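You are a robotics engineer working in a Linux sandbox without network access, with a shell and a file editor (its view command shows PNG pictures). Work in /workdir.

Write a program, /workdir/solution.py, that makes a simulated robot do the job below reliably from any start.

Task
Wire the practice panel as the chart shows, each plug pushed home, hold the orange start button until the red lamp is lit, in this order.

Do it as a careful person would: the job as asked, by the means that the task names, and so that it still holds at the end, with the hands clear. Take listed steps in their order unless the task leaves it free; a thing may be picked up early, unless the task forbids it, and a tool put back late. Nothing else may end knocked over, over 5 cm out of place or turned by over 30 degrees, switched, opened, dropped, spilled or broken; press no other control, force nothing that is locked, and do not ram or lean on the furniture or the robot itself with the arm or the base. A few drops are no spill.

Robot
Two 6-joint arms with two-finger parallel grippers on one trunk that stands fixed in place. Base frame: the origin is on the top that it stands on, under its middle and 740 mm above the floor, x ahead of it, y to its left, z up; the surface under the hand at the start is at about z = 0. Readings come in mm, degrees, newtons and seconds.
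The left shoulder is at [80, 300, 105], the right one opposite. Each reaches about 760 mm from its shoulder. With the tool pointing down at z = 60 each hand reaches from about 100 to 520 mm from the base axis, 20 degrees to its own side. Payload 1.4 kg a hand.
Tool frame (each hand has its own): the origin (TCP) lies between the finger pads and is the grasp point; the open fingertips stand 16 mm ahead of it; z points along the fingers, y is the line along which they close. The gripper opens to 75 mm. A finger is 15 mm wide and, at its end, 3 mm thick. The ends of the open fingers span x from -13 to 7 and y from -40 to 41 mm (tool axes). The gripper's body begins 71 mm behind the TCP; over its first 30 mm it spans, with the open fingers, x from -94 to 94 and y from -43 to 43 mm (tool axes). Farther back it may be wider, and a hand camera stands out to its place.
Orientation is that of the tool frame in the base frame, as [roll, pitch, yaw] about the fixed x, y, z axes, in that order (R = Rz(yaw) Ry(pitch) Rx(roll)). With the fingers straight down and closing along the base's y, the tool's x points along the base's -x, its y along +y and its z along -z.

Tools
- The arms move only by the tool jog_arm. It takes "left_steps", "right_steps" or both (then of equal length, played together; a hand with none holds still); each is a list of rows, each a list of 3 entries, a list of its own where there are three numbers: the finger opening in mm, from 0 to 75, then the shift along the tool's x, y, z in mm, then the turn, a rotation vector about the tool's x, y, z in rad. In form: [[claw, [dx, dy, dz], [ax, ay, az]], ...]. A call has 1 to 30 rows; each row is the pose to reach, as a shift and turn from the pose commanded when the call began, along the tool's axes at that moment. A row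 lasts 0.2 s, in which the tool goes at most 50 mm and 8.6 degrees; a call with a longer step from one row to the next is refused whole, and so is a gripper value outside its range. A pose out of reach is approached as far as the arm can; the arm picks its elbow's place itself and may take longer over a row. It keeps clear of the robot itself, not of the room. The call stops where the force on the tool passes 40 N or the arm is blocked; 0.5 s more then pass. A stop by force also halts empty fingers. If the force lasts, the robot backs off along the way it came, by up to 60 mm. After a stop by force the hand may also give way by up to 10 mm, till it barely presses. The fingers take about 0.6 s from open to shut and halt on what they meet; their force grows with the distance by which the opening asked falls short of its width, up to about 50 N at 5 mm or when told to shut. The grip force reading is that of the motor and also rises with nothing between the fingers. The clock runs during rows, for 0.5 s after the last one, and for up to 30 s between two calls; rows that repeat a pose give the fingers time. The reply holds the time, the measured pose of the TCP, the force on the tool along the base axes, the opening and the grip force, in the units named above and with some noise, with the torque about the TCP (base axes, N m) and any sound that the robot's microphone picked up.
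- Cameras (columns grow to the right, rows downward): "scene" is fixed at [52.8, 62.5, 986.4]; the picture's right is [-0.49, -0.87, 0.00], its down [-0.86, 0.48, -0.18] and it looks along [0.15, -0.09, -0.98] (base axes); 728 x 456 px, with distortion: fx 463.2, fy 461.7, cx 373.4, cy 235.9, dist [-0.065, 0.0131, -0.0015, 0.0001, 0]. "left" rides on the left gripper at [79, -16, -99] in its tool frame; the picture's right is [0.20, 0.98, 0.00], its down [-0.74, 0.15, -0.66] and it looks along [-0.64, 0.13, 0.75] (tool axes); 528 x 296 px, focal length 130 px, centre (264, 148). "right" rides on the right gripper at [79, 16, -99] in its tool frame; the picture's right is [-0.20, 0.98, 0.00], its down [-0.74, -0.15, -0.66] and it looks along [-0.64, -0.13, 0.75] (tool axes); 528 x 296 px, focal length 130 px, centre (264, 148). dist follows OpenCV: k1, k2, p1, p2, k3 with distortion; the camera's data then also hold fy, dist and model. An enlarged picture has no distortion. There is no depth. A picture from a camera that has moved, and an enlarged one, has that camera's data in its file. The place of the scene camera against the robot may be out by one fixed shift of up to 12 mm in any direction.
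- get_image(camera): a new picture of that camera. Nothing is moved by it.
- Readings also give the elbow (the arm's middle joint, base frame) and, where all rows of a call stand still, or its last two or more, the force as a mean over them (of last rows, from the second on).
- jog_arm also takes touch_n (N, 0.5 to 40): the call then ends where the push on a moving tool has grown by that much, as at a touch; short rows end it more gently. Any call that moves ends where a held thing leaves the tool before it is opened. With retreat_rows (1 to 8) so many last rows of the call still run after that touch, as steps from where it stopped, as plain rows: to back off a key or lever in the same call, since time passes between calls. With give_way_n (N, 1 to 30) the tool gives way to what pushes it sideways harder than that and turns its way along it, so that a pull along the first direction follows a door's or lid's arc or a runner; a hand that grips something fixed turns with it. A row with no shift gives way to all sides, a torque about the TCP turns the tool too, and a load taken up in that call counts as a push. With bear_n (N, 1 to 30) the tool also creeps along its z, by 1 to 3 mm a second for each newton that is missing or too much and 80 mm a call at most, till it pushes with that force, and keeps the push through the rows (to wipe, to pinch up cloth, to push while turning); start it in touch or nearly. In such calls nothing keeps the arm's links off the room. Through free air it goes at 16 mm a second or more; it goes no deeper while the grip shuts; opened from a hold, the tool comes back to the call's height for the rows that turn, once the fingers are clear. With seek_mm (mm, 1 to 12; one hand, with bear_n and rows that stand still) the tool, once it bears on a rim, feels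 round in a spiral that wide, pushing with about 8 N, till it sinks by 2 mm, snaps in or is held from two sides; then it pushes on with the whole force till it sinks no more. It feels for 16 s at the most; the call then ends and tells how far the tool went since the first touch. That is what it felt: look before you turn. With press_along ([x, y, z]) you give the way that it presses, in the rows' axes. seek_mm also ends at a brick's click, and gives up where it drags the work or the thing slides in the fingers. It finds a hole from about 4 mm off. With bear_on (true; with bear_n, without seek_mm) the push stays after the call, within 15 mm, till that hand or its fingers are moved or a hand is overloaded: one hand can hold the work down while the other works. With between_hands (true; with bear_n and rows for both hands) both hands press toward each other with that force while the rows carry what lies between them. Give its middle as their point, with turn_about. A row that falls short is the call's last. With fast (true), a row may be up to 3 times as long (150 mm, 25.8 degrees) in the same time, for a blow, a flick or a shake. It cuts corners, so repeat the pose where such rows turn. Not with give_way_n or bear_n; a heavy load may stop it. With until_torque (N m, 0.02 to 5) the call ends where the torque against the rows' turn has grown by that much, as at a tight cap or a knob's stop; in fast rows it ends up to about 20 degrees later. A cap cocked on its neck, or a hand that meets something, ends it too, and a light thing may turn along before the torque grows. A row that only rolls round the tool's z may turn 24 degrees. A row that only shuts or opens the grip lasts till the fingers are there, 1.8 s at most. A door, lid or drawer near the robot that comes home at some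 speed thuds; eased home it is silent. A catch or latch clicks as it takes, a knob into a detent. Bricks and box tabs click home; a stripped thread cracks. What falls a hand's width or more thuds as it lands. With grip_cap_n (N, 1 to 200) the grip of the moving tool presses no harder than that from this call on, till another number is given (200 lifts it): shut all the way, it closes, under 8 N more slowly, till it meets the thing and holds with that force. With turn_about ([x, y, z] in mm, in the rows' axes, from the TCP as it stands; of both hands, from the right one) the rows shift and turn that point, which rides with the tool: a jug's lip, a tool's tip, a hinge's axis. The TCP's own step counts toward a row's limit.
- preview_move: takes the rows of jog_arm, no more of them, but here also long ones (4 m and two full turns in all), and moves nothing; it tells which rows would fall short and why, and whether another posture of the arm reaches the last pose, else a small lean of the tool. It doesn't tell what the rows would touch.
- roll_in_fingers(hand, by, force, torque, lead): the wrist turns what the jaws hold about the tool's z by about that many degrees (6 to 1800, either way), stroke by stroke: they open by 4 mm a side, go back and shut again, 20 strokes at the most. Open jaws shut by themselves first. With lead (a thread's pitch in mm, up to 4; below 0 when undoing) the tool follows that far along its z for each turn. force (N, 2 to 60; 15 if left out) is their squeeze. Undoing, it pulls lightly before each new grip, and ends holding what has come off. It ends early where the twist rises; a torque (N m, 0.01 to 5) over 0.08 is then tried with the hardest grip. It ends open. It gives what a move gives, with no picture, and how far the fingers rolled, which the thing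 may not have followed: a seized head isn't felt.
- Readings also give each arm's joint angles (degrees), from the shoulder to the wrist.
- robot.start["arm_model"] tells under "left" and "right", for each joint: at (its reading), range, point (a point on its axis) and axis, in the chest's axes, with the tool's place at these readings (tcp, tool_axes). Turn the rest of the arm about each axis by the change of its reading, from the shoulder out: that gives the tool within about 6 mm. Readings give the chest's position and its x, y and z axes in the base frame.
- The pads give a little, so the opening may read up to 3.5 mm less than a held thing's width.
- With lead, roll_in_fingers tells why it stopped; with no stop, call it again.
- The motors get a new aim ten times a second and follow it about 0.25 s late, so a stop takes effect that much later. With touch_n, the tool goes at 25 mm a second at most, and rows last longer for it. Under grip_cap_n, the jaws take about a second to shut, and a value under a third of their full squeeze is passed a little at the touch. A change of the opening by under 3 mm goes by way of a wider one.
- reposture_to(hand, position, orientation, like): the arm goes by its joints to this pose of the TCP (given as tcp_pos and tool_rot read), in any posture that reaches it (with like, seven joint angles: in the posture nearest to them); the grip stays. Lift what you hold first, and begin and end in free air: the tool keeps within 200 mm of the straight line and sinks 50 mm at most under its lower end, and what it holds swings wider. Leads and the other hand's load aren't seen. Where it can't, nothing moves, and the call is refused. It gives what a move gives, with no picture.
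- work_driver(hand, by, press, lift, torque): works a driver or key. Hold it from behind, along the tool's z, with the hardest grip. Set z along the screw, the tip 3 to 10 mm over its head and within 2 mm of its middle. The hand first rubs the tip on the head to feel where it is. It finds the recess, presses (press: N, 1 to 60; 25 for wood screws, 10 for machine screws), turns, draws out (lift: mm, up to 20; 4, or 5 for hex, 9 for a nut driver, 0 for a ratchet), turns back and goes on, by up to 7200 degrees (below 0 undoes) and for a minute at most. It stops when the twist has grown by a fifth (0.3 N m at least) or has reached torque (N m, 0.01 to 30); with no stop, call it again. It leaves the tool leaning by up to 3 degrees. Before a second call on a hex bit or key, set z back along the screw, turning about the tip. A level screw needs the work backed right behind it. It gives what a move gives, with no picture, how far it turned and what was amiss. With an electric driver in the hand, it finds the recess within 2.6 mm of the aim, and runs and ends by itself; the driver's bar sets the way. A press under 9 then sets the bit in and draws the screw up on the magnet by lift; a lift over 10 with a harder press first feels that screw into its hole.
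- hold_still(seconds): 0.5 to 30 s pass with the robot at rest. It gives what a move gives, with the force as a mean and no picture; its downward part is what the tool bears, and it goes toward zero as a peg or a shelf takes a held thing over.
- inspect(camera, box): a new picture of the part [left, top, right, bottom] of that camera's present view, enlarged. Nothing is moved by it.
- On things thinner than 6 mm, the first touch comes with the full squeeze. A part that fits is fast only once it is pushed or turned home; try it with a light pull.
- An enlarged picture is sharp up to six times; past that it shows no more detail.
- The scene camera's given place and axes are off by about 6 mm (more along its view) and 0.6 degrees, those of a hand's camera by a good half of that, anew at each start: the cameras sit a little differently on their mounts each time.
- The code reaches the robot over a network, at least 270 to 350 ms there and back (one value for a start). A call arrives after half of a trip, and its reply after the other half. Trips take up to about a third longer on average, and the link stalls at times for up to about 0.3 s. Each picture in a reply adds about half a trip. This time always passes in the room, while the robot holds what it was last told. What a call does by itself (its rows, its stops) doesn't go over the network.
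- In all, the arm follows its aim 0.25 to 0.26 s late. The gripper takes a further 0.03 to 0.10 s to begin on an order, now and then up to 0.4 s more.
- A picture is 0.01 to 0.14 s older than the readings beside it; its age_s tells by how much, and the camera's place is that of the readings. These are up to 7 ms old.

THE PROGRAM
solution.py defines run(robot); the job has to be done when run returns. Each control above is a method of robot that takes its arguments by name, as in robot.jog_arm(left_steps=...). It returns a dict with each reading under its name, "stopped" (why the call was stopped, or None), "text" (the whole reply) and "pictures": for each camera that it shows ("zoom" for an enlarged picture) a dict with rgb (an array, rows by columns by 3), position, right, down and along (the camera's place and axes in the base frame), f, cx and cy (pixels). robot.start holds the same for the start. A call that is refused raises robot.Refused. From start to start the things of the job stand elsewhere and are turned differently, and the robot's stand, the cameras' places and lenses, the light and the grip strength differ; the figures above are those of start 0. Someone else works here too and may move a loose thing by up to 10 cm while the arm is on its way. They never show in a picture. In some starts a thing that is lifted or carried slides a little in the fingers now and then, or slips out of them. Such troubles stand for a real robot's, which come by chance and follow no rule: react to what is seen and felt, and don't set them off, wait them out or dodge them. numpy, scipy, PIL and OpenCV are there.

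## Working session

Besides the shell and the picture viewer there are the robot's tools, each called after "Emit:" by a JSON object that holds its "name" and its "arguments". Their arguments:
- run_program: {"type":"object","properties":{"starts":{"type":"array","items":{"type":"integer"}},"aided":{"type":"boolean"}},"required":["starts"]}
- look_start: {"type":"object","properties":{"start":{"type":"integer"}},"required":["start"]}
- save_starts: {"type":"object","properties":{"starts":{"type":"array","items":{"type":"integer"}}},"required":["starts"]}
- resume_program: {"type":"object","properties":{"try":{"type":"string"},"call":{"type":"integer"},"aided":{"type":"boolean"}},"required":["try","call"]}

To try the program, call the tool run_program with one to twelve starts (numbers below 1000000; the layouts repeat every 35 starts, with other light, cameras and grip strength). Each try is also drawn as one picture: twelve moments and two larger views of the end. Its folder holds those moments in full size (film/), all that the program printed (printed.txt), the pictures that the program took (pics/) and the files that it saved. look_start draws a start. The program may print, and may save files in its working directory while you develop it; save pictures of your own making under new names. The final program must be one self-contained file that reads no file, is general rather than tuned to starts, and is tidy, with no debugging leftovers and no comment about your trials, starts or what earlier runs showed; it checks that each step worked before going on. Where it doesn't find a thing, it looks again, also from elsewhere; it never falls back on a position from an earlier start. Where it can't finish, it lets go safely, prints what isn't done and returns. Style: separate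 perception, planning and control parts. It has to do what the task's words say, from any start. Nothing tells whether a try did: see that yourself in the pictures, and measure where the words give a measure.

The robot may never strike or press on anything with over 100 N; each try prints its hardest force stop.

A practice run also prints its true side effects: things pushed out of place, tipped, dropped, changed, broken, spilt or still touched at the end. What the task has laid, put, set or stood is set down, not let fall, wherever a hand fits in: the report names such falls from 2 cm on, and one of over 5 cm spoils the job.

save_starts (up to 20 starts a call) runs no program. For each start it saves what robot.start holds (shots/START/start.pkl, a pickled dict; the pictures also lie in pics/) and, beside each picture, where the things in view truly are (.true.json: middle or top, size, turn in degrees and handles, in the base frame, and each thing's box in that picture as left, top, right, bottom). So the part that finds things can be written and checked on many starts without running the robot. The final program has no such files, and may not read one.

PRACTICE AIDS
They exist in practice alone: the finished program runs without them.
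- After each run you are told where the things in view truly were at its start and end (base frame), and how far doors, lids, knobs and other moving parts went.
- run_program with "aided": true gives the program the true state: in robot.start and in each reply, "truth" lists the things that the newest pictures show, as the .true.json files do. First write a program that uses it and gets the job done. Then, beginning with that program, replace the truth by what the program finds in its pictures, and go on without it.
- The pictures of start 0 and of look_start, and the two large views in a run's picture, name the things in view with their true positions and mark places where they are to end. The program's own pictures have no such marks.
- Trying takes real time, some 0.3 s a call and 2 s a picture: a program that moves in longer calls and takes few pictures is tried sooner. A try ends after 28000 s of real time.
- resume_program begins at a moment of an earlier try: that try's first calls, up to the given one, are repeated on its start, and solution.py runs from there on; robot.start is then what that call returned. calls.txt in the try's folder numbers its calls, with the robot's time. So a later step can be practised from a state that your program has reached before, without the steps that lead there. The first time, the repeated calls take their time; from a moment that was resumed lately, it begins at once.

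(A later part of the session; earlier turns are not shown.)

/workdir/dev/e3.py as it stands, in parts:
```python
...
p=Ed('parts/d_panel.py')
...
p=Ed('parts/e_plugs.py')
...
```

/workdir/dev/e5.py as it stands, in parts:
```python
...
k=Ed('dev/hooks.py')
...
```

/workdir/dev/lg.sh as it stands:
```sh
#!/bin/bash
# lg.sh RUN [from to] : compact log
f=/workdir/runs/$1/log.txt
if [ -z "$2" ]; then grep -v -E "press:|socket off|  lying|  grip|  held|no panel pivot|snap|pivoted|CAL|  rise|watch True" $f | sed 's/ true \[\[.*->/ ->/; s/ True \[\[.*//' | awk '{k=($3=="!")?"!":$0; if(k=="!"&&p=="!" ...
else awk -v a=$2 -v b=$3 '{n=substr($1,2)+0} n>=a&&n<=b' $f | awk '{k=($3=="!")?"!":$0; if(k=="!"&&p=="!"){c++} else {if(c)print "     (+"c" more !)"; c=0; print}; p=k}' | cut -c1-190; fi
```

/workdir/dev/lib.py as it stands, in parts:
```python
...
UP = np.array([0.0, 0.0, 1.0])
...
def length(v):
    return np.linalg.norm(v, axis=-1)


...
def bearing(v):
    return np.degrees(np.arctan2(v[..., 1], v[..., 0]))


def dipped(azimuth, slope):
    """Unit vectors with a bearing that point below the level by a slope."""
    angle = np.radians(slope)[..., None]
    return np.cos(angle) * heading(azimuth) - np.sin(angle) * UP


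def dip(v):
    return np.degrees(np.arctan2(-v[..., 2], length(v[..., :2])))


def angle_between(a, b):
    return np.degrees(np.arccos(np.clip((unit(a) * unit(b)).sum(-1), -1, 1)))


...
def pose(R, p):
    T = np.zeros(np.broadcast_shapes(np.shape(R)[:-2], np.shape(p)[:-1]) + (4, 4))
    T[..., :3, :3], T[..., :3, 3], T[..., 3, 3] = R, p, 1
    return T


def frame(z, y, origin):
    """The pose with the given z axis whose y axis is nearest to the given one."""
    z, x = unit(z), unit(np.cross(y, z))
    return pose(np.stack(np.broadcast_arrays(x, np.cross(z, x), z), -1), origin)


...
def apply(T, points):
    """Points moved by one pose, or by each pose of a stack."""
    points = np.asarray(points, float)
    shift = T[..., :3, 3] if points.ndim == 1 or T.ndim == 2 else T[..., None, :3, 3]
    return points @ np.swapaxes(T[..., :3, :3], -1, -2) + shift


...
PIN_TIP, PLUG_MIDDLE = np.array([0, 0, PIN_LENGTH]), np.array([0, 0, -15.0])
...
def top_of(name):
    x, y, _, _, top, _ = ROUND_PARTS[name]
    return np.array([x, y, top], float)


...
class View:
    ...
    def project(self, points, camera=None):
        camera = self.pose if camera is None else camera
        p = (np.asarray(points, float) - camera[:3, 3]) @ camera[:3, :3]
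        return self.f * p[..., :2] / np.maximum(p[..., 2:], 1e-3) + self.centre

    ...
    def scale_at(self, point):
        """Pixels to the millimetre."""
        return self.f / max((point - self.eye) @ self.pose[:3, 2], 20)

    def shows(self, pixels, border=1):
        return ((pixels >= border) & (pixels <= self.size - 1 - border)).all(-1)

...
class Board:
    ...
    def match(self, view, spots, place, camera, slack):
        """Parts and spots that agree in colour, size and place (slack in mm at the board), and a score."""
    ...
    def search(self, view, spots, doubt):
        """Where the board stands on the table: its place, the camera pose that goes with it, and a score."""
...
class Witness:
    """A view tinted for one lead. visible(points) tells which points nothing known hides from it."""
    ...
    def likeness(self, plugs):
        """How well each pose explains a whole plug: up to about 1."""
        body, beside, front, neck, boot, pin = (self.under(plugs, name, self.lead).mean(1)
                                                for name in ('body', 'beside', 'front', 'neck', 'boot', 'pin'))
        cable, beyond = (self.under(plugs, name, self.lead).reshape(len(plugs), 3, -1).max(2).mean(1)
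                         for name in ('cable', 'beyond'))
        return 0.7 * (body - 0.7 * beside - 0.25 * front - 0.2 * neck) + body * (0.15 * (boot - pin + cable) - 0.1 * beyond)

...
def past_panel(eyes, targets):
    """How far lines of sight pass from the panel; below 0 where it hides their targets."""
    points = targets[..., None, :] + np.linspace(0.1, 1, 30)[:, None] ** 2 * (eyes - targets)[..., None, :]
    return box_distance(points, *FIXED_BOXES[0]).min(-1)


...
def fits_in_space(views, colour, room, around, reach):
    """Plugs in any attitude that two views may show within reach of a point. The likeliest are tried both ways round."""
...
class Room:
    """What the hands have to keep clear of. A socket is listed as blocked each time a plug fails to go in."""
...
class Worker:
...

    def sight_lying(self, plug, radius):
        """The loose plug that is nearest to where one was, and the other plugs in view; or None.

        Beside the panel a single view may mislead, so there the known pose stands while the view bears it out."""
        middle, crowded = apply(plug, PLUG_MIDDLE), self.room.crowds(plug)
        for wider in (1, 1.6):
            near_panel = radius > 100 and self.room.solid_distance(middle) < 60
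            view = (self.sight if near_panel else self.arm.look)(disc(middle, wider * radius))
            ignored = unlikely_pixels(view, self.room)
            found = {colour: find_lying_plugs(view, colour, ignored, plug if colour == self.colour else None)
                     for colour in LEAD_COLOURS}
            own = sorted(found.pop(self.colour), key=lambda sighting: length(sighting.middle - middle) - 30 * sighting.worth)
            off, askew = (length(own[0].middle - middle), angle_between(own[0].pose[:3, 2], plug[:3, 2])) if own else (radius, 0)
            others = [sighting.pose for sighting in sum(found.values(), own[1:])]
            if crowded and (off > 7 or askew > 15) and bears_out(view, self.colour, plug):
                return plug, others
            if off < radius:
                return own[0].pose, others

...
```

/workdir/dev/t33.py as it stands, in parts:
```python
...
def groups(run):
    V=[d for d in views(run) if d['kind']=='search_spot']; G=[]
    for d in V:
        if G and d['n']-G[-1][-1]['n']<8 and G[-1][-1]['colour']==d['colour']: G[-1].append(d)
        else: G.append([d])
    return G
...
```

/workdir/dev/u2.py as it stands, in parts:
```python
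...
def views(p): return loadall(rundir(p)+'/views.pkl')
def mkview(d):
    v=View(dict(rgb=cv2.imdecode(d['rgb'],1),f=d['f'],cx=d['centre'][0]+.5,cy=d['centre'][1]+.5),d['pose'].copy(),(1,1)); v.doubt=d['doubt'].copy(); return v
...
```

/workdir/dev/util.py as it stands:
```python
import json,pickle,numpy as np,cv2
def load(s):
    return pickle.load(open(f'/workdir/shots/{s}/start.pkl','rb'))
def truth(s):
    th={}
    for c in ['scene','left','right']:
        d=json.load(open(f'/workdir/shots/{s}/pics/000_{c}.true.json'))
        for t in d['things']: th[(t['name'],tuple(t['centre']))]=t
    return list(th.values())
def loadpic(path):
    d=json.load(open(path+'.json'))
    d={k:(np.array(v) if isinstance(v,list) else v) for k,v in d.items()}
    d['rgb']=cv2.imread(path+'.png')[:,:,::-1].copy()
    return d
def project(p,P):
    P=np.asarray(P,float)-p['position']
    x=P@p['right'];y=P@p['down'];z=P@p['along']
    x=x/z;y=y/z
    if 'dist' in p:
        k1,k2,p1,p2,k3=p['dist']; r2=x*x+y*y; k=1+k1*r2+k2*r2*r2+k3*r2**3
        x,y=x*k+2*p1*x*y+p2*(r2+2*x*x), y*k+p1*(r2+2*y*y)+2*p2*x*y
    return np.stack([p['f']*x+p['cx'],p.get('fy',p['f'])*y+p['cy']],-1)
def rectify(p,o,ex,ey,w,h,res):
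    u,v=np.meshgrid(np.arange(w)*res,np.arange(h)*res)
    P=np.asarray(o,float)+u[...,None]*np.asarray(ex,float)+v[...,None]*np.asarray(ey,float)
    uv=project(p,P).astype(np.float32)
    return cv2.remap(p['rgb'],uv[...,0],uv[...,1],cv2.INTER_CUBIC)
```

```bash
cd /workdir && grep -h VERIFY runs/034_start*/log.txt | cut -c1-190; grep -c VERIFY runs/034_start*/log.txt
```

```text
[203 438s] VERIFY yellow [-132, 113, 6, 177, 0] -> [[-137, 66, 12, 177, -1]] true [[-132, 113, 6, 177, 0], [-135, 65, 6, 177, 0]]
[209 458s] VERIFY yellow [-134, 65, 6, 177, 0] -> [[-135, 65, 7, 177, 1]] true [[-132, 113, 6, 177, 0], [-135, 65, 6, 177, 0]]
[237 542s] VERIFY yellow [-147, 112, 6, 148, -1] -> [[-148, 112, 7, 149, -1]] true [[-148, 112, 6, 149, 0], [-161, -4, 6, 144, 0]]
[266 626s] VERIFY yellow [-144, -118, 7, 3, 0] -> [[-144, -119, 7, 2, 0]] true [[-144, -118, 6, 3, 0], [-148, 0, 6, 110, 0]]
[338 782s] VERIFY yellow [-110, -14, 6, -2, 0] -> [[-111, -14, 7, -2, 0]] true [[-8, -25, 63, -7, 90], [-110, -14, 6, -2, 0]]
[94 198s] VERIFY green [76, -164, 6, -180, -1] -> [[75, -164, 5, -176, -2]] true [[-8, -75, 63, -131, 89], [75, -164, 6, -178, 0]]
[132 290s] VERIFY green [68, -156, 5, -177, -1] -> [[68, -156, 6, -179, -2]] true [[-8, -75, 63, -131, 89], [67, -156, 6, -178, 0]]
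[163 373s] VERIFY green [65, -159, 5, -174, -2] -> [[62, -160, 8, -168, -6]] true [[-8, -75, 63, -131, 89], [64, -158, 6, -171, 0]]
[177 421s] VERIFY blue [44, -188, 6, -151, -1] -> [[44, -188, 6, -151, 0]] true [[43, -188, 6, -152, 1], [77, -205, 6, -137, 0]]
[490 1104s] VERIFY blue [-129, 30, 6, -9, 0] -> [[-130, 29, 6, -10, 11]] true [[-52, -75, 63, -144, 90], [-130, 29, 7, -16, 8]]
[201 456s] VERIFY yellow [-149, 153, 7, 153, -1] -> [[-149, 153, 6, 153, 0]] true [[-128, 196, 6, 153, 0], [-149, 153, 6, 153, 0]]
[207 476s] VERIFY yellow [-127, 196, 6, 153, 0] -> [[-127, 196, 6, 153, 1]] true [[-128, 196, 6, 153, 0], [-149, 153, 6, 153, 0]]
[267 611s] VERIFY yellow [-109, 167, 6, 160, -1] -> [[-110, 167, 7, 158, 0]] true [[-48, 76, 63, 143, 90], [-110, 167, 7, 158, 0]]
[38 103s] VERIFY green [-116, -188, 6, -162, 0] -> [[-118, -186, 7, -161, -1]] true [[-117, -187, 6, -161, 0], [-102, -233, 6, -161, 0]]
[500 1037s] VERIFY blue [-43, -162, 7, -180, 0] -> [[-43, -162, 7, 179, 18]] true [[-44, -163, 9, 8, 17], [-52, -75, 63, -140, 90]]
[528 1109s] VERIFY blue [-45, -164, 9, -179, 3] -> [[-46, -164, 8, -180, 15]] true [[-46, -165, 8, 4, 16], [-52, -75, 63, -140, 90]]
[163 351s] VERIFY blue [22, -185, 6, -151, -1] -> [[21, -186, 7, -153, -3]] true [[36, -163, 6, 9, 0], [22, -186, 6, 34, 0]]
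[169 369s] VERIFY blue [37, -162, 6, -164, 0] -> [[22, -186, 6, -150, 1]] true [[36, -163, 6, 9, 0], [22, -186, 6, 34, 0]]
[194 443s] VERIFY blue [24, -185, 6, -151, -2] -> [[23, -185, 7, -151, 0]] true [[29, -160, 6, 10, 0], [23, -186, 6, 29, 0]]
[200 462s] VERIFY blue [30, -160, 6, -170, -1] -> [[24, -185, 5, -151, 0]] true [[29, -160, 6, 10, 0], [23, -186, 6, 29, 0]]
[227 532s] VERIFY blue [15, -159, 6, 160, -1] -> [[13, -160, 7, 162, -1]] true [[13, -159, 6, -20, 0], [-5, -234, 6, 32, 0]]
[545 1216s] VERIFY blue [-141, 54, 6, 32, 0] -> [[-140, 52, 9, 26, -7]] true [[-52, -75, 63, 81, 90], [-141, 54, 6, -148, 0]]
[36 94s] VERIFY green [-125, -164, 6, -160, 0] -> [[-126, -164, 6, -162, -1]] true [[-126, -164, 6, -161, 0], [-110, -209, 6, -161, 0]]
[96 227s] VERIFY green [-120, -153, 6, -178, 0] -> [[-121, -154, 6, -179, -2]] true [[-121, -153, 6, -2, 0], [-8, -75, 63, -161, 89]]
[112 280s] VERIFY green [-118, -162, 6, -163, 0] -> [[-119, -163, 6, -165, 0]] true [[-118, -162, 6, -165, 0], [-8, -75, 63, -165, 90]]
[132 332s] VERIFY green [-118, -163, 6, -163, 0] -> [[-119, -163, 6, -164, 0]] true [[-118, -162, 6, -165, 0], [-8, -75, 63, -165, 90]]
[145 372s] VERIFY green [-117, -163, 6, -162, 0] -> [[-119, -162, 6, -165, -1]] true [[-118, -162, 6, -165, 0], [-8, -75, 63, -165, 90]]
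[226 540s] VERIFY green [131, -117, 6, 175, 0] -> [[130, -118, 5, 168, -4]] true [[130, -117, 6, 173, 0], [-8, -75, 63, -171, 90]]
[365 809s] VERIFY yellow [-2, 192, 6, 148, 0] -> [[-2, 192, 5, 147, 3]] true [[22, 233, 6, 148, 0], [-3, 192, 6, 148, 0]]
[397 901s] VERIFY yellow [-133, 135, 6, 34, 0] -> [[-133, 137, 8, 33, 1]] true [[2, 227, 8, 41, 11], [-134, 135, 6, 34, 0]]
[425 981s] VERIFY yellow [-134, 154, 6, 39, 0] -> [[-136, 153, 6, 38, 2]] true [[2, 227, 8, 41, 11], [-134, 154, 6, 38, 0]]
[36 86s] VERIFY green [14, -191, 6, -157, -1] -> [[13, -192, 7, -157, 0]] true [[13, -192, 6, -157, 0], [32, -236, 6, -157, 0]]
[261 540s] VERIFY yellow [-71, 178, 9, 161, 0] -> [[-72, 178, 7, 163, 0]] true [[-47, 76, 63, -129, 89], [-71, 179, 6, -19, 0]]
[360 758s] VERIFY yellow [112, 140, 8, 101, -3] -> [[113, 138, 7, 101, 0]] true [[113, 139, 7, 101, 0], [-48, 76, 63, 119, 90]]
[429 918s] VERIFY red [97, 74, 5, -79, 3] -> [[96, 76, 8, -81, 6]] true [[-30, 217, 6, -7, 0], [97, 75, 7, 106, 5]]
[506 1108s] VERIFY red [8, 132, 56, 108, 2] -> [] true [[12, 122, 63, -4, 90]]
[512 1127s] VERIFY red [126, 60, 8, -53, 16] -> [[126, 61, 8, -53, 13]] true [[12, 122, 63, -4, 90], [126, 60, 8, 36, 14]]
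[612 1377s] VERIFY blue [-57, -86, 58, -111, 1] -> [] true [[-52, -75, 63, -161, 90], [-115, -288, 6, -131, 0]]
[625 1419s] VERIFY blue [-53, -74, 58, -110, 1] -> [] true [[-52, -75, 63, -161, 90], [-115, -288, 6, -131, 0]]
[35 85s] VERIFY green [-137, -174, 6, -163, 0] -> [[-139, -181, 1, -164, 0]] true [[-138, -174, 6, -164, 0], [-125, -220, 6, -164, 0]]
[188 413s] VERIFY yellow [-141, 128, 6, 158, 0] -> [[-142, 128, 6, 155, -1]] true [[-142, 128, 6, 157, 0], [-160, 84, 6, 157, 0]]
[308 684s] VERIFY yellow [24, 197, 6, -35, 0] -> [[24, 197, 7, -36, 1]] true [[-48, 76, 63, -29, 90], [24, 197, 7, 144, 0]]
[126 276s] VERIFY green [92, -110, 6, 15, -1] -> [[100, -97, 22, -50, 55]] true [[-8, -75, 63, -120, 89], [101, -98, 22, -71, 55]]
[168 396s] VERIFY green [103, -111, 6, -82, 3] -> [] true [[-8, -75, 63, -120, 90], [101, -122, 16, -96, 36]]
[443 1119s] VERIFY green [94, -164, 8, -84, 17] -> [[94, -165, 9, -84, 16]] true [[-8, -75, 63, -121, 90], [94, -165, 9, -84, 17]]
[572 1420s] VERIFY yellow [36, 185, 6, 172, 0] -> [[36, 185, 7, 171, -1]] true [[42, 232, 6, 172, 1], [35, 185, 6, 172, 0]]
[862 2002s] VERIFY blue [-108, 28, 6, -11, 0] -> [[-110, 26, 13, -14, -9]] true [[-52, -75, 63, -100, 90], [-109, 26, 13, 21, -10]]
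[902 2098s] VERIFY blue [-72, -170, 6, 124, 0] -> [[-73, -170, 7, 123, 8]] true [[-52, -75, 63, -100, 90], [-73, -170, 7, 117, 8]]
[35 93s] VERIFY green [-126, -170, 6, -142, 0] -> [[-127, -170, 6, -143, 0]] true [[-127, -170, 6, -143, 0], [-98, -208, 6, -143, 0]]
[142 339s] VERIFY green [-105, -73, 6, -73, 0] -> [[-106, -74, 9, -71, 12]] true [[-106, -73, 8, -86, 11], [-52, -25, 63, -163, 90]]
[288 650s] VERIFY yellow [-133, 175, 6, 152, -1] -> [[-112, 217, 6, 154, -1]] true [[-112, 218, 6, 153, 0], [-133, 175, 6, 153, 0]]
[350 787s] VERIFY yellow [-127, 159, 6, -178, 0] -> [[-127, 158, 7, -178, 2]] true [[-48, 76, 63, 131, 90], [-127, 159, 7, 2, 0]]
[195 414s] VERIFY yellow [-136, 168, 7, 178, 0] -> [[-136, 168, 7, 179, -1]] true [[-136, 216, 6, 179, 0], [-136, 168, 6, 179, 0]]
[373 796s] VERIFY red [84, 217, 6, 101, -1] -> [[83, 217, 7, 101, 1]] true [[83, 217, 6, 101, 0], [12, 76, 63, 130, 90]]
runs/034_start140/log.txt:5
runs/034_start149/log.txt:5
runs/034_start150/log.txt:3
runs/034_start151/log.txt:3
runs/034_start153/log.txt:6
runs/034_start162/log.txt:9
runs/034_start163/log.txt:2
runs/034_start164/log.txt:6
runs/034_start166/log.txt:3
runs/034_start171/log.txt:6
runs/034_start172/log.txt:4
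runs/034_start174/log.txt:2
```

```bash
cd /workdir && dev/lg.sh 034_start171 100 520 | grep -v "press:" | cut -c1-175 | head -120
```

```text
[101 200s] STEP green [] true [[-8, -75, 63, -120, 89], [101, -98, 22, -71, 55]] -> None
[101 200s] HANDSEARCH green
[107 221s]   pair []
[107 221s]   pair []
[107 221s]   pair []
[114 243s]   pair []
[114 243s]   pair []
[114 243s]   pair []
[126 276s]   pair []
[126 276s]   pair [([100, -98, 20, -55, 57], np.float64(1.16))]
[126 276s]   pair [([100, -97, 22, -50, 55], np.float64(1.48))]
[126 276s] VERIFY green [92, -110, 6, 15, -1] -> [[100, -97, 22, -50, 55]] true [[-8, -75, 63, -120, 89], [101, -98, 22, -71, 55]]
[128 288s] STEP green [[100, -97, 22, -50, 55]] true [[-8, -75, 63, -120, 89], [101, -98, 22, -71, 55]] -> ('left', 'left', 'START 14', [100, -97], 'cost 37.8 grasp 13.9 open 
[130 295s]   lying [100, -97, 22, -50, 55] others 0 true [[-8, -75, 63, -120, 89], [101, -98, 22, -71, 55]]
[133 299s]   lying [100, -97, 22, -50, 55] others 0 true [[-8, -75, 63, -120, 89], [101, -98, 22, -71, 55]]
[140 312s]   (raise) the green plug is not in the fingers
[145 321s] STEP green [] true [[-8, -75, 63, -120, 90], [101, -122, 16, -96, 36]] -> None
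[145 321s] HANDSEARCH green
[151 342s]   pair []
[151 342s]   pair []
[151 342s]   pair []
[156 363s]   ! ['right hand out of reach, approached as far as the arm can: row 13 (row 13: the arm would m']
[168 396s]   pair []
[168 396s] VERIFY green [103, -111, 6, -82, 3] -> [] true [[-8, -75, 63, -120, 90], [101, -122, 16, -96, 36]]
[168 396s]   pair []
[168 396s]   pair []
[168 396s]   pair []
[174 416s]   pair []
[174 416s]   pair []
[174 416s]   pair []
[181 440s]   pair []
[181 440s]   pair []
[181 440s]   pair []
[187 459s]   pair []
[187 459s]   pair []
[187 459s]   pair []
[193 470s]   pair []
[193 470s]   pair []
[203 501s]   pair []
[203 501s]   pair []
[203 501s]   pair []
[206 512s]   no panel look_around
[213 533s]   pair []
[213 533s]   pair []
[213 533s]   pair []
[216 543s]   no panel look_around
[218 547s]   no panel look_around
[221 556s]   no panel look_around
[225 566s]   no panel look_around
[226 570s] STEP green [] true [[-8, -75, 63, -120, 90], [101, -122, 16, -96, 36]] -> None
[226 570s]   (raise) no loose green plug was found where a hand can take it
[226 570s] CHECK START 14
[228 576s]   rise None
[230 582s]   rise None
[233 592s]   rise None
[235 598s]   rise None
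[235 598s]   examined ('START 14',) None [[-8, -75, 63, -120, 90], [101, -122, 16, -96, 36]]
[236 604s] FREE green
[245 621s]   grip ang 30.0 back 23.0 sunk 3.0 at [-13.3 -83.9  84.5]
[246 624s]   ! ['heard: pop']
[248 625s]   held ang 30.0 back 21.8 sunk 6.3 y0.0 b0.74 p0.89 v1 gap 11.2
[248 625s] UNPLUGGED ('RUN X1',) [[-7, -75, 89, -121, 89], [102, -124, 14, -90, 31]]
[250 633s]   held ang 30.1 back 21.9 sunk 6.5 y-0.0 b0.79 p0.89 v1 gap 11.2
[250 633s] TOWED [ 281.4 -417.8  272.9] [[294, -417, 250, 179, 83], [272, -412, 29, -110, 75]]
[253 645s]   watch True eye [-209.   172.7  135. ] side 0.84 holder az -115
[255 645s]   socket off [ 1.6 -5.2 27.6] lean 2.2 ang 27.4 back 21.4 sunk 2.8 y-0.2 b0.43 p0.43 v2 | err [ 0.3 -1.1  0.1] truelean 0
[260 652s]   socket off [-1.8  0.6  5.2] lean 4.8 ang 32.0 back 20.7 sunk 5.4 y-0.1 b0.41 p0.75 v2 | err [-0.1  0.7  0.6] truelean 3
[265 658s]   socket off [-0.8  1.   4.4] lean 4.6 ang 27.4 back 20.2 sunk 2.8 y0.1 b0.44 p0.81 v2 | err [-0.9 -0.8  0.8] truelean 2
[270 665s]   socket off [0.6 1.3 4.4] lean 0.1 ang 27.6 back 20.1 sunk 3.0 y0.0 b0.48 p0.68 v2 | err [-0.5 -0.7  0.9] truelean 3
[275 670s]   socket off [-0.9 -1.   3.5] lean 0.1 ang 27.3 back 20.2 sunk 3.0 y0.0 b0.52 p0.63 v2 | err [-0.9 -1.   1. ] truelean 3
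[280 676s]   socket off [0.5 1.2 4.6] lean 0.4 ang 27.7 back 20.2 sunk 3.1 y-0.0 b0.48 p0.68 v2 | err [-0.7 -0.6  1.1] truelean 3
[285 682s]   socket off [-0.8 -1.7  4.2] lean 0.4 ang 27.6 back 20.3 sunk 3.1 y0.0 b0.52 p0.74 v2 | err [-0.9 -0.5  0.7] truelean 3
[291 691s]   socket off [ 0.6  0.6 -7.6] lean 1.0 ang 26.4 back 20.3 sunk 2.9 y-0.0 b0.50 p0.33 v2 | err [-0.8 -0.6  0.9] truelean 3
[293 700s]   ! ['heard: snap']
[295 703s]   rise after push 1.4 [[-7, -74, 63, -110, 86], [96, -135, 9, -81, 17]]
[299 708s]   rise 1.2
[299 708s]   rise 0.8
[299 708s] INSERTED RUN X1 True [[-8, -75, 63, -113, 89], [96, -135, 9, -81, 17]]
[303 721s] STEP green [] true [[-8, -75, 63, -113, 89], [96, -135, 9, -81, 17]] -> None
[303 721s] HANDSEARCH green
[309 742s]   pair []
[309 742s]   pair []
[309 742s]   pair []
[314 762s]   ! ['right hand out of reach, approached as far as the arm can: row 13 (row 13: the arm would m']
[319 774s]   pair []
[319 774s]   pair []
[319 774s]   pair []
[327 801s]   pair []
[327 801s]   pair []
[327 801s]   pair []
[334 824s]   pair []
[334 824s]   pair []
[334 824s]   pair []
[340 845s]   pair []
[340 845s]   pair []
[340 845s]   pair []
[346 855s]   pair []
[346 855s]   pair []
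[348 861s]   no panel look_around
[356 884s]   pair []
[356 884s]   pair []
[356 884s]   pair []
[368 922s]   pair []
[368 922s]   pair []
[368 922s]   pair []
[370 929s]   no panel look_around
[372 934s]   no panel look_around
[375 944s]   no panel look_around
[377 948s]   no panel look_around
[379 951s]   no panel look_around
[380 955s] STEP green [] true [[-8, -75, 63, -113, 89], [96, -135, 9, -81, 17]] -> None
[380 955s]   (raise) no loose green plug was found where a hand can take it
[380 955s] CHECK START 14
[382 962s]   rise None
[384 968s]   rise None
[387 978s]   rise None
[389 982s]   rise None
[389 982s]   examined ('START 14',) None [[-8, -75, 63, -113, 89], [96, -135, 9, -81, 17]]
[390 990s] FREE green
[400 1009s]   grip ang 30.0 back 23.0 sunk 3.0 at [-13.5 -83.   85.5]
```

```bash
cd /workdir/dev && cat > t42.py <<'EOF'
import glob,re,numpy as np
rows=[]
for f in sorted(glob.glob('/workdir/runs/03[134]_start*/log.txt')+glob.glob('/workdir/runs/026_start*/log.txt')):
    L=open(f).read().split('\n'); run=f.split('/')[-2]
    for i,l in enumerate(L):
        m=re.search(r'  held ang (\S+) back (\S+) sunk (\S+) .* gap (\S+)',l)
        if not m: continue
        # what follows until next held
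        j=i+1; out=None; piv=False
        while j<len(L) and '  held ' not in L[j] and 'socket off' not in L[j] and 'LAID' not in L[j] and 'STEP' not in L[j]:
            if 'left the tool' in L[j] or 'not in the fingers' in L[j]: out=L[j]; break
            j+=1
        nxt=L[j] if j<len(L) else ''
        piv=out is not None or (j+1<len(L) and 'pivoted' in L[j+1])
        if piv:
            m2=re.search(r'  held ang (\S+) back (\S+) sunk (\S+)',nxt)
            rows.append((run,l.split(']')[0],*map(float,m.groups()),out is not None,m2 and tuple(map(float,m2.groups()))))
print(len(rows),'pivots; drops',sum(r[6] for r in rows))
for r in rows:
    if r[6]: print('DROP',r[:6])
print()
for r in rows:
    if not r[6] and (r[3]>28 or r[3]<16 or abs(r[4])>4.5): print('ok  ',r[:6],r[7])
EOF
python t42.py
```

```text
401 pivots; drops 8
DROP ('026_start3', '[93 196s', 77.8, 22.7, 4.5, 11.6)
DROP ('031_start20', '[255 511s', 66.2, 23.4, 0.3, 11.3)
DROP ('033_start129', '[653 1311s', 68.0, 25.9, 0.8, 11.1)
DROP ('034_start162', '[203 488s', 64.9, 35.6, -0.3, 10.9)
DROP ('034_start164', '[331 687s', 90.0, 33.6, 1.4, 10.9)
DROP ('034_start171', '[878 2043s', 62.9, 22.9, -5.6, 11.8)
DROP ('034_start172', '[120 283s', 76.2, 23.9, 1.3, 11.9)
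DROP ('034_start172', '[384 874s', 75.3, 25.4, -0.5, 11.9)

ok   ('026_start1', '[110 236s', 45.6, 27.0, 5.4, 11.0) (26.3, 28.3, 3.8)
ok   ('026_start13', '[316 600s', 97.8, 21.6, 6.9, 11.7) (45.9, 27.0, 8.9)
ok   ('026_start13', '[329 626s', 45.9, 27.0, 8.9, 10.8) (26.8, 29.8, 7.1)
ok   ('026_start13', '[558 1123s', -66.7, 30.0, -4.0, 11.2) (-14.2, 18.8, -3.7)
ok   ('026_start22', '[180 400s', 88.4, 22.0, 6.1, 11.6) (36.1, 25.7, 3.7)
ok   ('026_start4', '[260 520s', 84.7, 22.7, 5.3, 11.1) (32.1, 27.0, 5.1)
ok   ('026_start4', '[422 895s', 81.8, 26.7, -6.1, 11.0) (31.3, 25.0, 4.5)
ok   ('026_start6', '[307 656s', 64.6, 29.8, -1.6, 11.6) (29.6, 32.6, 7.3)
ok   ('026_start7', '[528 1096s', 90.0, 31.5, 1.0, 10.9) None
ok   ('026_start9', '[406 835s', 83.2, 27.0, 5.9, 10.9) (30.4, 33.7, 8.3)
ok   ('026_start9', '[563 1210s', 63.3, 27.9, -5.1, 11.6) None
ok   ('031_start17', '[210 420s', 70.5, 28.2, 2.3, 11.3) (26.9, 29.1, 2.6)
ok   ('031_start18', '[144 330s', 84.4, 26.9, -6.2, 11.5) (33.6, 26.3, 4.2)
ok   ('031_start21', '[269 526s', 47.2, 15.4, -0.6, 11.2) (27.3, 16.4, 2.3)
ok   ('031_start22', '[245 522s', 63.7, 29.6, -2.1, 10.9) (27.2, 30.3, 2.3)
ok   ('031_start26', '[170 361s', 51.5, 29.0, 6.7, 11.3) (35.9, 30.0, 6.5)
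ok   ('031_start27', '[42 91s', 98.7, 28.7, -0.1, 11.1) (46.9, 29.4, 5.2)
ok   ('031_start27', '[53 117s', 46.9, 29.4, 5.2, 10.9) (27.1, 30.8, 5.1)
ok   ('033_start114', '[305 635s', 81.7, 33.7, -9.5, 11.9) (32.8, 22.9, 0.7)
ok   ('033_start115', '[293 671s', 67.1, 18.5, -7.1, 11.1) (29.0, 18.9, 5.2)
ok   ('033_start116', '[587 1141s', 85.2, 32.0, -2.9, 11.6) (6.4, 19.2, -5.4)
ok   ('033_start116', '[600 1172s', 6.4, 19.2, -5.4, 11.1) (20.8, 21.5, -6.1)
ok   ('033_start129', '[671 1348s', 73.9, 29.6, 0.9, 10.9) (28.4, 30.1, 6.1)
ok   ('033_start133', '[237 504s', 66.3, 29.2, 2.6, 11.2) (26.9, 29.2, 1.0)
ok   ('033_start137', '[270 595s', 55.1, 21.1, 4.9, 11.0) (26.4, 22.8, 3.6)
ok   ('034_start140', '[280 665s', 66.5, 26.2, -4.9, 11.1) (27.6, 30.0, 5.7)
ok   ('034_start140', '[550 1204s', 74.6, 25.0, -4.6, 11.2) (29.2, 23.8, 3.8)
ok   ('034_start151', '[97 236s', 63.3, 29.3, 0.9, 11.1) (26.9, 30.9, 4.1)
ok   ('034_start153', '[258 605s', 67.1, 24.3, -5.1, 11.1) (28.1, 24.8, 4.9)
ok   ('034_start162', '[493 1130s', 61.5, 15.0, 1.5, 11.3) (26.7, 15.3, 1.8)
ok   ('034_start172', '[69 182s', 66.6, 31.9, -1.9, 11.0) (26.8, 32.7, 3.7)
ok   ('034_start172', '[156 372s', 65.8, 33.2, 5.5, 11.1) (15.8, 43.2, 5.5)
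```

```bash
cd /workdir/dev && cat > t43.py <<'EOF'
from u2 import *
run=sys.argv[1]; a,b=map(int,sys.argv[2:4]); c=sys.argv[4]
V=[d for d in views(run) if a<=d['n']<=b and d['kind'] in('look_around','scene','sight_lying')]
ims=[];labs=[]
for d in V:
    v=mkview(d); P=[p for p in d['true'][c] if p[2,3]<50]
    if not P: continue
    m=apply(P[0],[0,0,-8.]); px=v.project(m)
    if not v.shows(px): continue
    r=55*v.scale_at(m); M=np.array([[150/r,0,150-px[0]*150/r],[0,150/r,100-px[1]*150/r]])
    im=cv2.warpAffine(v.rgb,M,(300,200),flags=cv2.INTER_CUBIC); cv2.circle(im,(150,100),2,(255,0,255),-1)
    cv2.putText(im,'%d %s az%.0f el%.0f %.1fpx/mm'%(d['n'],d['kind'][:5],bearing(v.eye-m),dip(m-v.eye),v.scale_at(m)),(2,12),0,0.42,(255,0,255),1); ims.append(im)
while len(ims)%5: ims.append(ims[0]*0)
cv2.imwrite('v.png',np.vstack([np.hstack(ims[i:i+5]) for i in range(0,len(ims),5)])[:,:,::-1]); print(len(ims))
EOF
python t43.py 034_start171 143 170 green; cp v.png v1.png; python t43.py 034_start171 301 330 green; python -c "
import cv2,numpy as np
cv2.imwrite('v.png',np.vstack([cv2.imread('v1.png'),cv2.imread('v.png')]))"
```

```text
15
15
```

View /workdir/dev/v.png

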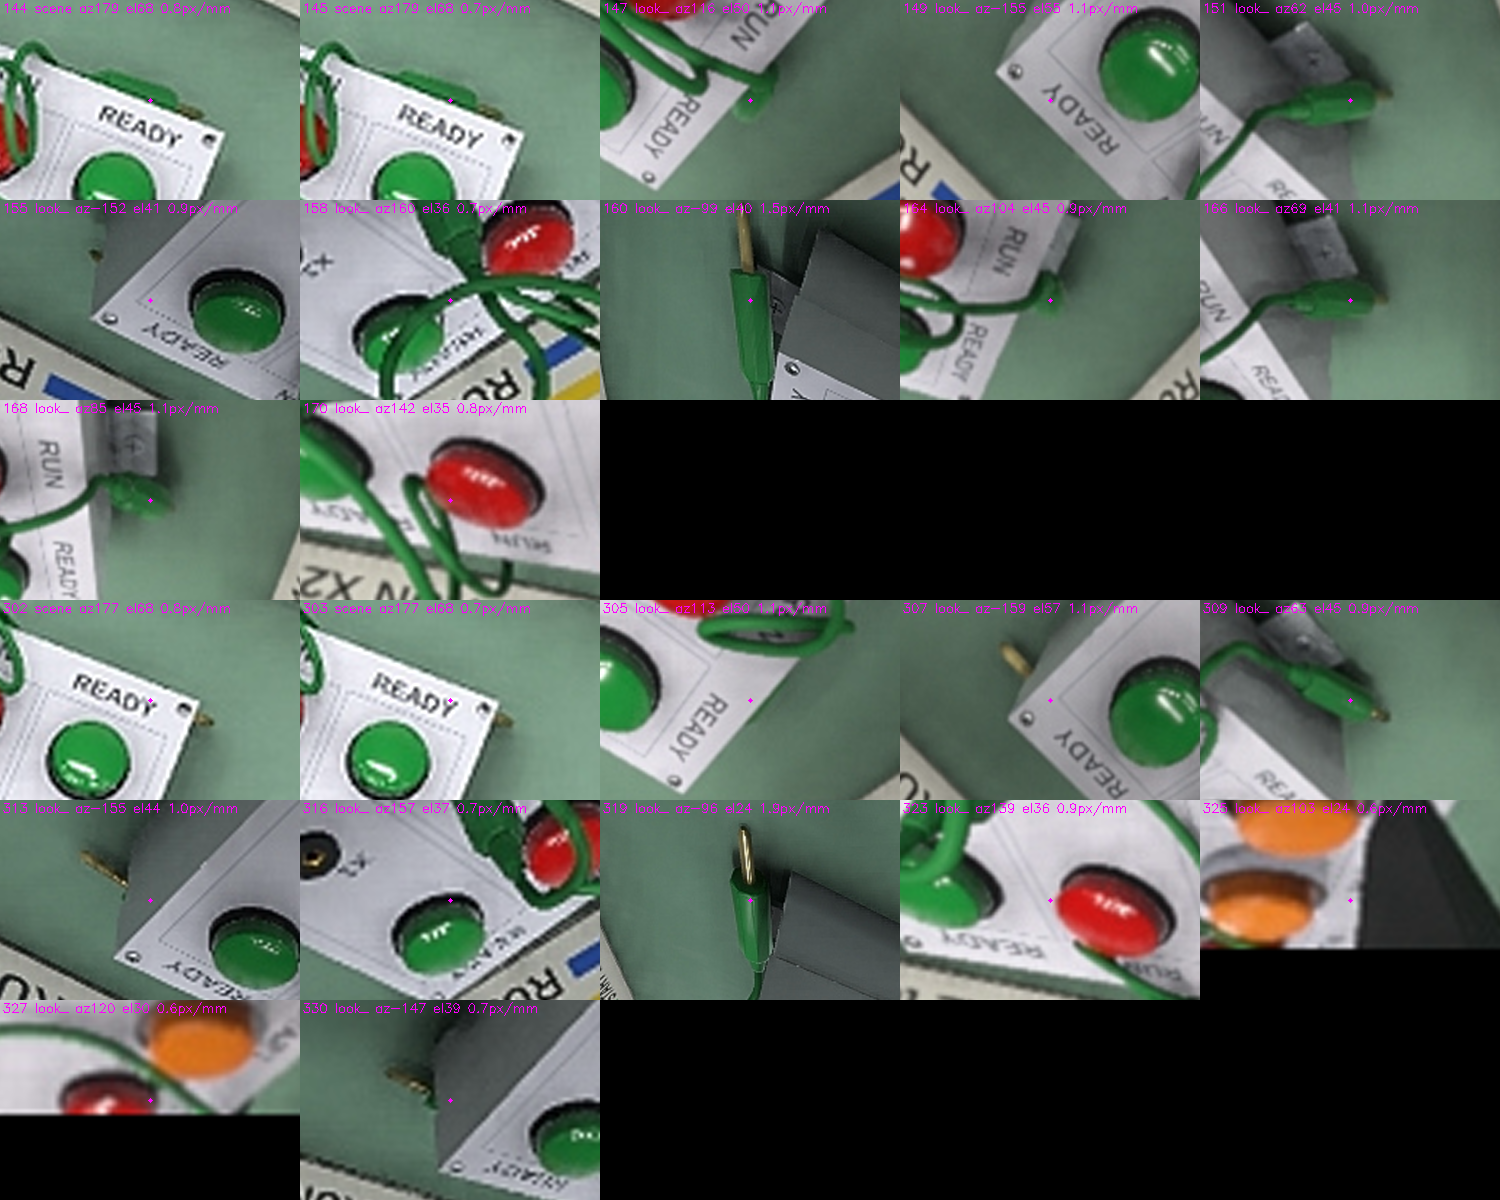

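```bash
cd /workdir && dev/lg.sh 034_start162 88 200 | grep -v -E "press:|pair" | cut -c1-200 | head -50; dev/lg.sh 034_start164 495 640 | grep -v -E "press:|pair|socket off" | cut -c1-200 | head -50
```

```text
[96 227s] VERIFY green [-120, -153, 6, -178, 0] -> [[-121, -154, 6, -179, -2]] true [[-121, -153, 6, -2, 0], [-8, -75, 63, -161, 89]]
[97 237s] STEP green [[-121, -154, 6, -179, -2]] true [[-121, -153, 6, -2, 0], [-8, -75, 63, -161, 89]] -> ('left', 'left', 'START 14', [-121, -154], 'cost 44.7 grasp 14.4 open 27 angle -89'
[101 248s] NOT SEEN LYING 130
[101 248s]   (raise) no green plug lies under the left hand
[112 280s] VERIFY green [-118, -162, 6, -163, 0] -> [[-119, -163, 6, -165, 0]] true [[-118, -162, 6, -165, 0], [-8, -75, 63, -165, 90]]
[113 290s] STEP green [[-119, -163, 6, -165, 0]] true [[-118, -162, 6, -165, 0], [-8, -75, 63, -165, 90]] -> ('right', 'right', 'START 14', [-119, -163], 'cost 53.2 grasp 21.7 open 38 angle 
[116 299s]   lying [-118, -162, 5, -164, -1] others 0 true [[-118, -162, 6, -165, 0], [-8, -75, 63, -165, 90]]
[117 299s]   ! ["right hand would fall short: row 22, 23, 24, 25, 26, 27, 28, 29 (row 22: the arm would meet the robot's body; short by 4.0 mm and 0.0 degrees; no clea"]
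     (+5 more !)
[122 299s]   (raise) the right hand cannot take the green plug where it lies
[132 332s] VERIFY green [-118, -163, 6, -163, 0] -> [[-119, -163, 6, -164, 0]] true [[-118, -162, 6, -165, 0], [-8, -75, 63, -165, 90]]
[133 342s] STEP green [[-119, -163, 6, -164, 0]] true [[-118, -162, 6, -165, 0], [-8, -75, 63, -165, 90]] -> ('left', 'left', 'START 14', [-119, -163], 'cost 56.5 grasp 17.0 open 27 angle -7
[133 342s] HANDSEARCH green
[145 372s] VERIFY green [-117, -163, 6, -162, 0] -> [[-119, -162, 6, -165, -1]] true [[-118, -162, 6, -165, 0], [-8, -75, 63, -165, 90]]
[146 381s] STEP green [[-119, -162, 6, -165, -1]] true [[-118, -162, 6, -165, 0], [-8, -75, 63, -165, 90]] -> ('left', 'left', 'START 14', [-119, -162], 'cost 56.4 grasp 17.0 open 27 angle -
[146 381s]   (raise) no loose green plug was found where a hand can take it
[146 381s] FREE green
[155 398s]   grip ang 30.0 back 23.0 sunk 3.0 at [-17.7 -75.9  86.5]
[156 400s]   ! ['heard: pop']
[158 401s]   held ang 30.2 back 22.0 sunk 2.8 y-0.0 b0.51 p0.55 v1 gap 11.2
[158 401s] UNPLUGGED ('RUN X1',) [[-121, -154, 6, -5, 0], [-11, -75, 90, -168, 89]]
[160 408s]   held None gap 11.2
[160 408s] TOWED [  46.7 -513.7  219.3] [[64, -286, 6, 17, 2], [56, -521, 193, 134, 84]]
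[163 422s]   watch True eye [ 28.5 288.3 186.4] side 0.81 holder az -176
[165 422s]   socket off [ 0.8 -4.7 30.2] lean 1.7 ang 30.2 back 22.3 sunk 3.3 y-0.4 b0.50 p0.37 v2 | err [0.7 0.1 0.7] truelean 1
[170 428s]   socket off [0.4 0.6 6.6] lean 3.9 ang 26.4 back 21.9 sunk 1.2 y-0.0 b0.53 p0.70 v2 | err [-1.3  0.1  1. ] truelean 2
[175 435s]   socket off [ 0.4 -0.1  4.6] lean 0.8 ang 27.2 back 22.0 sunk 1.6 y0.1 b0.58 p0.79 v2 | err [-0.2  0.1  1.1] truelean 2
[178 439s]   socket off [ 0.5  0.4 -6.6] lean 0.6 ang 25.8 back 21.9 sunk 1.2 y0.4 b0.47 p0.35 v2 | err [-0.7  0.2  0.9] truelean 2
[179 444s]   ! ['heard: snap']
[181 447s]   rise after push 1.5 [[64, -286, 6, 16, 2], [-7, -75, 63, -170, 88]]
[185 452s]   rise 0.5
[185 452s]   rise 0.3
[185 452s] INSERTED RUN X1 True [[64, -286, 6, 22, 2], [-8, -75, 63, -171, 90]]
[189 463s] STEP green [[65, -288, 6, 103, 0]] true [[64, -286, 6, 22, 2], [-8, -75, 63, -171, 90]] -> ('right', 'right', 'START 14', [65, -288], 'cost 74.8 grasp 6.3 open 27 angle 66')
[191 470s]   lying [62, -286, 6, 105, 1] others 1 true [[64, -286, 6, 22, 2], [-8, -75, 63, -171, 90]]
[194 474s]   lying [64, -287, 7, 110, 2] others 1 true [[65, -287, 6, 110, 0], [-8, -75, 63, -171, 90]]
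[506 1108s] VERIFY red [8, 132, 56, 108, 2] -> [] true [[12, 122, 63, -4, 90]]
[512 1127s] VERIFY red [126, 60, 8, -53, 16] -> [[126, 61, 8, -53, 13]] true [[12, 122, 63, -4, 90], [126, 60, 8, 36, 14]]
[513 1138s] STEP red [[126, 61, 8, -53, 13]] true [[12, 122, 63, -4, 90], [126, 60, 8, 36, 14]] -> ('right', 'right', 'FUSE 1', [126, 61], 'cost 36.7 grasp 8.4 open 27 angle -85')
[515 1144s]   lying [126, 60, 7, -53, 15] others 0 true [[12, 122, 63, -4, 90], [126, 60, 8, 36, 14]]
[518 1150s]   lying [126, 60, 7, -53, 15] others 1 true [[126, 60, 8, 36, 14]]
[523 1159s]   grip ang -82.7 back 23.0 sunk 0.0 at [118.8  71.6  16.2]
[523 1159s]   grip: lean 0 open 27 cost 8.4
[525 1162s]   held ang -82.8 back 20.2 sunk 5.3 y-0.0 b0.81 p0.75 v1 gap 11.2
[529 1181s] LAID [-152.7   61.5   75.9] [[-132, 45, 7, -55, 0]]
[532 1187s] STEP red [[-3, 423, 6, 54, -3]] true [[12, 122, 63, -4, 90]] -> ('left', 'left', 'FUSE 1', [-3, 423], 'cost 80.1 grasp 3.2 open 27 angle 69')
[536 1199s] NOT SEEN LYING 130
[536 1199s]   (raise) no red plug lies under the left hand
[540 1209s] STEP red [[-3, 424, 6, 55, -3]] true [[12, 122, 63, -4, 90]] -> ('left', 'left', 'FUSE 1', [-3, 424], 'cost 88.1 grasp 3.2 open 27 angle 69')
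[544 1221s] NOT SEEN LYING 130
[544 1221s]   (raise) no red plug lies under the left hand
[547 1230s] STEP red [] true [[12, 122, 63, -4, 90]] -> None
[547 1230s] HANDSEARCH red
[549 1238s]   no panel look_around
[550 1244s] STEP red [[-135, 46, 5, -57, 2]] true [[-132, 45, 7, -55, 0]] -> ('right', 'right', 'FUSE 1', [-135, 46], 'cost 33.2 grasp 2.4 open 27 angle 64')
[553 1254s]   lying [-132, 46, 6, -55, 0] others 0 true [[12, 122, 63, -4, 90], [-132, 45, 7, -55, 0]]
[557 1259s]   lying [-129, 47, 6, -55, 0] others 0 true [[-130, 47, 7, -55, 0]]
[562 1269s]   grip ang 66.9 back 23.0 sunk 0.0 at [-140.9   62.5   16.9]
[562 1269s]   grip: lean 0 open 27 cost 2.6
[564 1271s]   held ang 66.8 back 23.8 sunk 1.1 y-0.0 b0.90 p0.92 v1 gap 11.3
[577 1300s]   held ang 27.8 back 25.5 sunk 4.4 y-0.0 b0.72 p0.84 v1 gap 11.5
[577 1300s] pivoted [-71.3 155.8 125.3] [[12, 122, 63, -5, 90], [-72, 166, 98, -90, 87]]
[580 1310s]   watch True eye [-143.1  212.   124.5] side 0.87 holder az -138
[596 1337s]   ! ['heard: snap']
[598 1340s]   rise after push 0.6 [[12, 122, 63, -5, 90], [12, 76, 63, -130, 89]]
[602 1345s]   rise -0.0
[602 1345s]   rise 0.1
[602 1345s] INSERTED FUSE 1 True [[12, 122, 63, -5, 90], [12, 76, 63, -130, 89]]
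[612 1377s] VERIFY blue [-57, -86, 58, -111, 1] -> [] true [[-52, -75, 63, -161, 90], [-115, -288, 6, -131, 0]]
[613 1385s] STEP blue [[-122, -314, 6, -131, 1], [-57, -86, 58, -111, 1]] true [[-52, -75, 63, -161, 90], [-115, -288, 6, -131, 0]] -> ('right', 'right', '0 V', [-122, -314], 'cost 76.1 gras
[616 1392s] NOT SEEN LYING 130
[616 1392s]   (raise) no blue plug lies under the right hand
[625 1419s] VERIFY blue [-53, -74, 58, -110, 1] -> [] true [[-52, -75, 63, -161, 90], [-115, -288, 6, -131, 0]]
[626 1426s] STEP blue [[-122, -314, 7, -131, 1], [-53, -74, 58, -110, 1]] true [[-52, -75, 63, -161, 90], [-115, -288, 6, -131, 0]] -> ('right', 'right', '0 V', [-122, -314], 'cost 83.5 gras
[629 1433s] NOT SEEN LYING 130
[629 1433s]   (raise) no blue plug lies under the right hand
[632 1440s] STEP blue [[-122, -314, 7, -131, 1]] true [[-52, -75, 63, -161, 90], [-115, -288, 6, -131, 0]] -> ('right', 'right', '0 V', [-122, -314], 'cost 104.1 grasp 2.5 open 27 angle 65')
[632 1440s] HANDSEARCH blue
[634 1446s]   no panel look_around
[635 1449s] STEP blue [[-114, -291, 5, -131, 0]] true [[-52, -75, 63, -161, 90], [-115, -288, 6, -131, 0]] -> ('right', 'right', '0 V', [-114, -291], 'cost 85.6 grasp 2.6 open 27 angle 66')
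[637 1455s]   lying [-117, -290, 7, -131, 0] others 0 true [[-52, -75, 63, -161, 90], [-115, -288, 6, -131, 0]]
[640 1459s]   lying [-117, -291, 7, -131, -1] others 0 true [[-52, -75, 63, -161, 90], [-115, -288, 6, -131, 0]]
```

```bash
cd /workdir/dev && cat > t44.py <<'EOF'
from u2 import *
import ast,re
C=[]
for f in sorted(glob.glob('/workdir/runs/034_start*/log.txt')):
    run=f.split('/')[-2]; V=views(run); L=open(f).read().split('\n'); last=0
    for l in L:
        m=re.match(r'\[(\d+) \d+s\] VERIFY (\w+) (\[.*?\]) ->',l)
        if not m: continue
        n,c,g=int(m[1]),m[2],ast.literal_eval(m[3])
        look=[d for d in V if d['kind']=='look_around' and d['n']<=n]
        new=[d for d in look[-3:] if d['n']>last and d['n']>n-16]
        sc=[d for d in V if d['kind']=='scene' and d['n']<=n][-2:]
        hs=[int(x.split()[0][1:]) for x in L if 'HANDSEARCH' in x and sc[-1]['n']<=int(x.split()[0][1:])<=n]
        old=[d for d in look if d['n']<new[0]['n']][-3:] if hs else sc
        last=n
        ax=dipped(np.float64(g[3]),np.float64(g[4])); guess=frame(ax,UP,np.array(g[:3])+8*ax)
        room=Room(np.array([-300.,0,0]),new[0]['chart'],dict(new[0]['seated']))
        true=[p for p in new[-1]['true'][c] if not any(length(p[:2,3]-top_of(s)[:2])<6 and p[2,3]>50 for s in room.seated)]
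        true=min(true,key=lambda p:length(p[:3,3]-guess[:3,3]),default=None)
        if true is not None and length(apply(true,[0,0,-8.])-g[:3])>45: true=None
        C.append(dict(run=run,n=n,c=c,guess=guess,new=new,old=old,room=room,true=true,hand=bool(hs)))
pickle.dump(C,open('c34.pkl','wb')); print(len(C))
EOF
python t44.py
cat > t45.py <<'EOF'
from u2 import *
from multiprocessing import Pool
def one(k):
    new,old=[list(map(mkview,k[x])) for x in('new','old')]; around=apply(k['guess'],PLUG_MIDDLE); c=k['c']
    old=[v for v in old if v.shows(v.project(around),10)]
    allv=new+old; out=[]; t=time.process_time()
    W=[Witness(v,c) for v in allv]
    for i,j in combinations(range(len(allv)),2):
        a,b=allv[i],allv[j]
        if i>=len(new) or angle_between(a.eye-around,b.eye-around)<15: continue
        for f in fits_in_space([a,b],c,k['room'],around,48):
            lk=[w.likeness(f.pose[None])[0] for w in W]
            vis=[past_panel(v.eye,f.middle)>2 and bool(v.shows(v.project(f.middle),5)) for v in allv]
            out.append(dict(i=i,j=j,old=j>=len(new),fit=f,lk=np.array(lk),vis=np.array(vis)))
    return dict(k,new=len(new),old=len(old),fits=out,t=time.process_time()-t,around=around)
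if __name__=='__main__':
    C=pickle.load(open('c34.pkl','rb'))
    with Pool(2) as p: R=p.map(one,C,1)
    pickle.dump(R,open('r34.pkl','wb')); print(np.mean([r['t'] for r in R]))
EOF
timeout 550 python t45.py
```

```text
54
11.707073791166662
```

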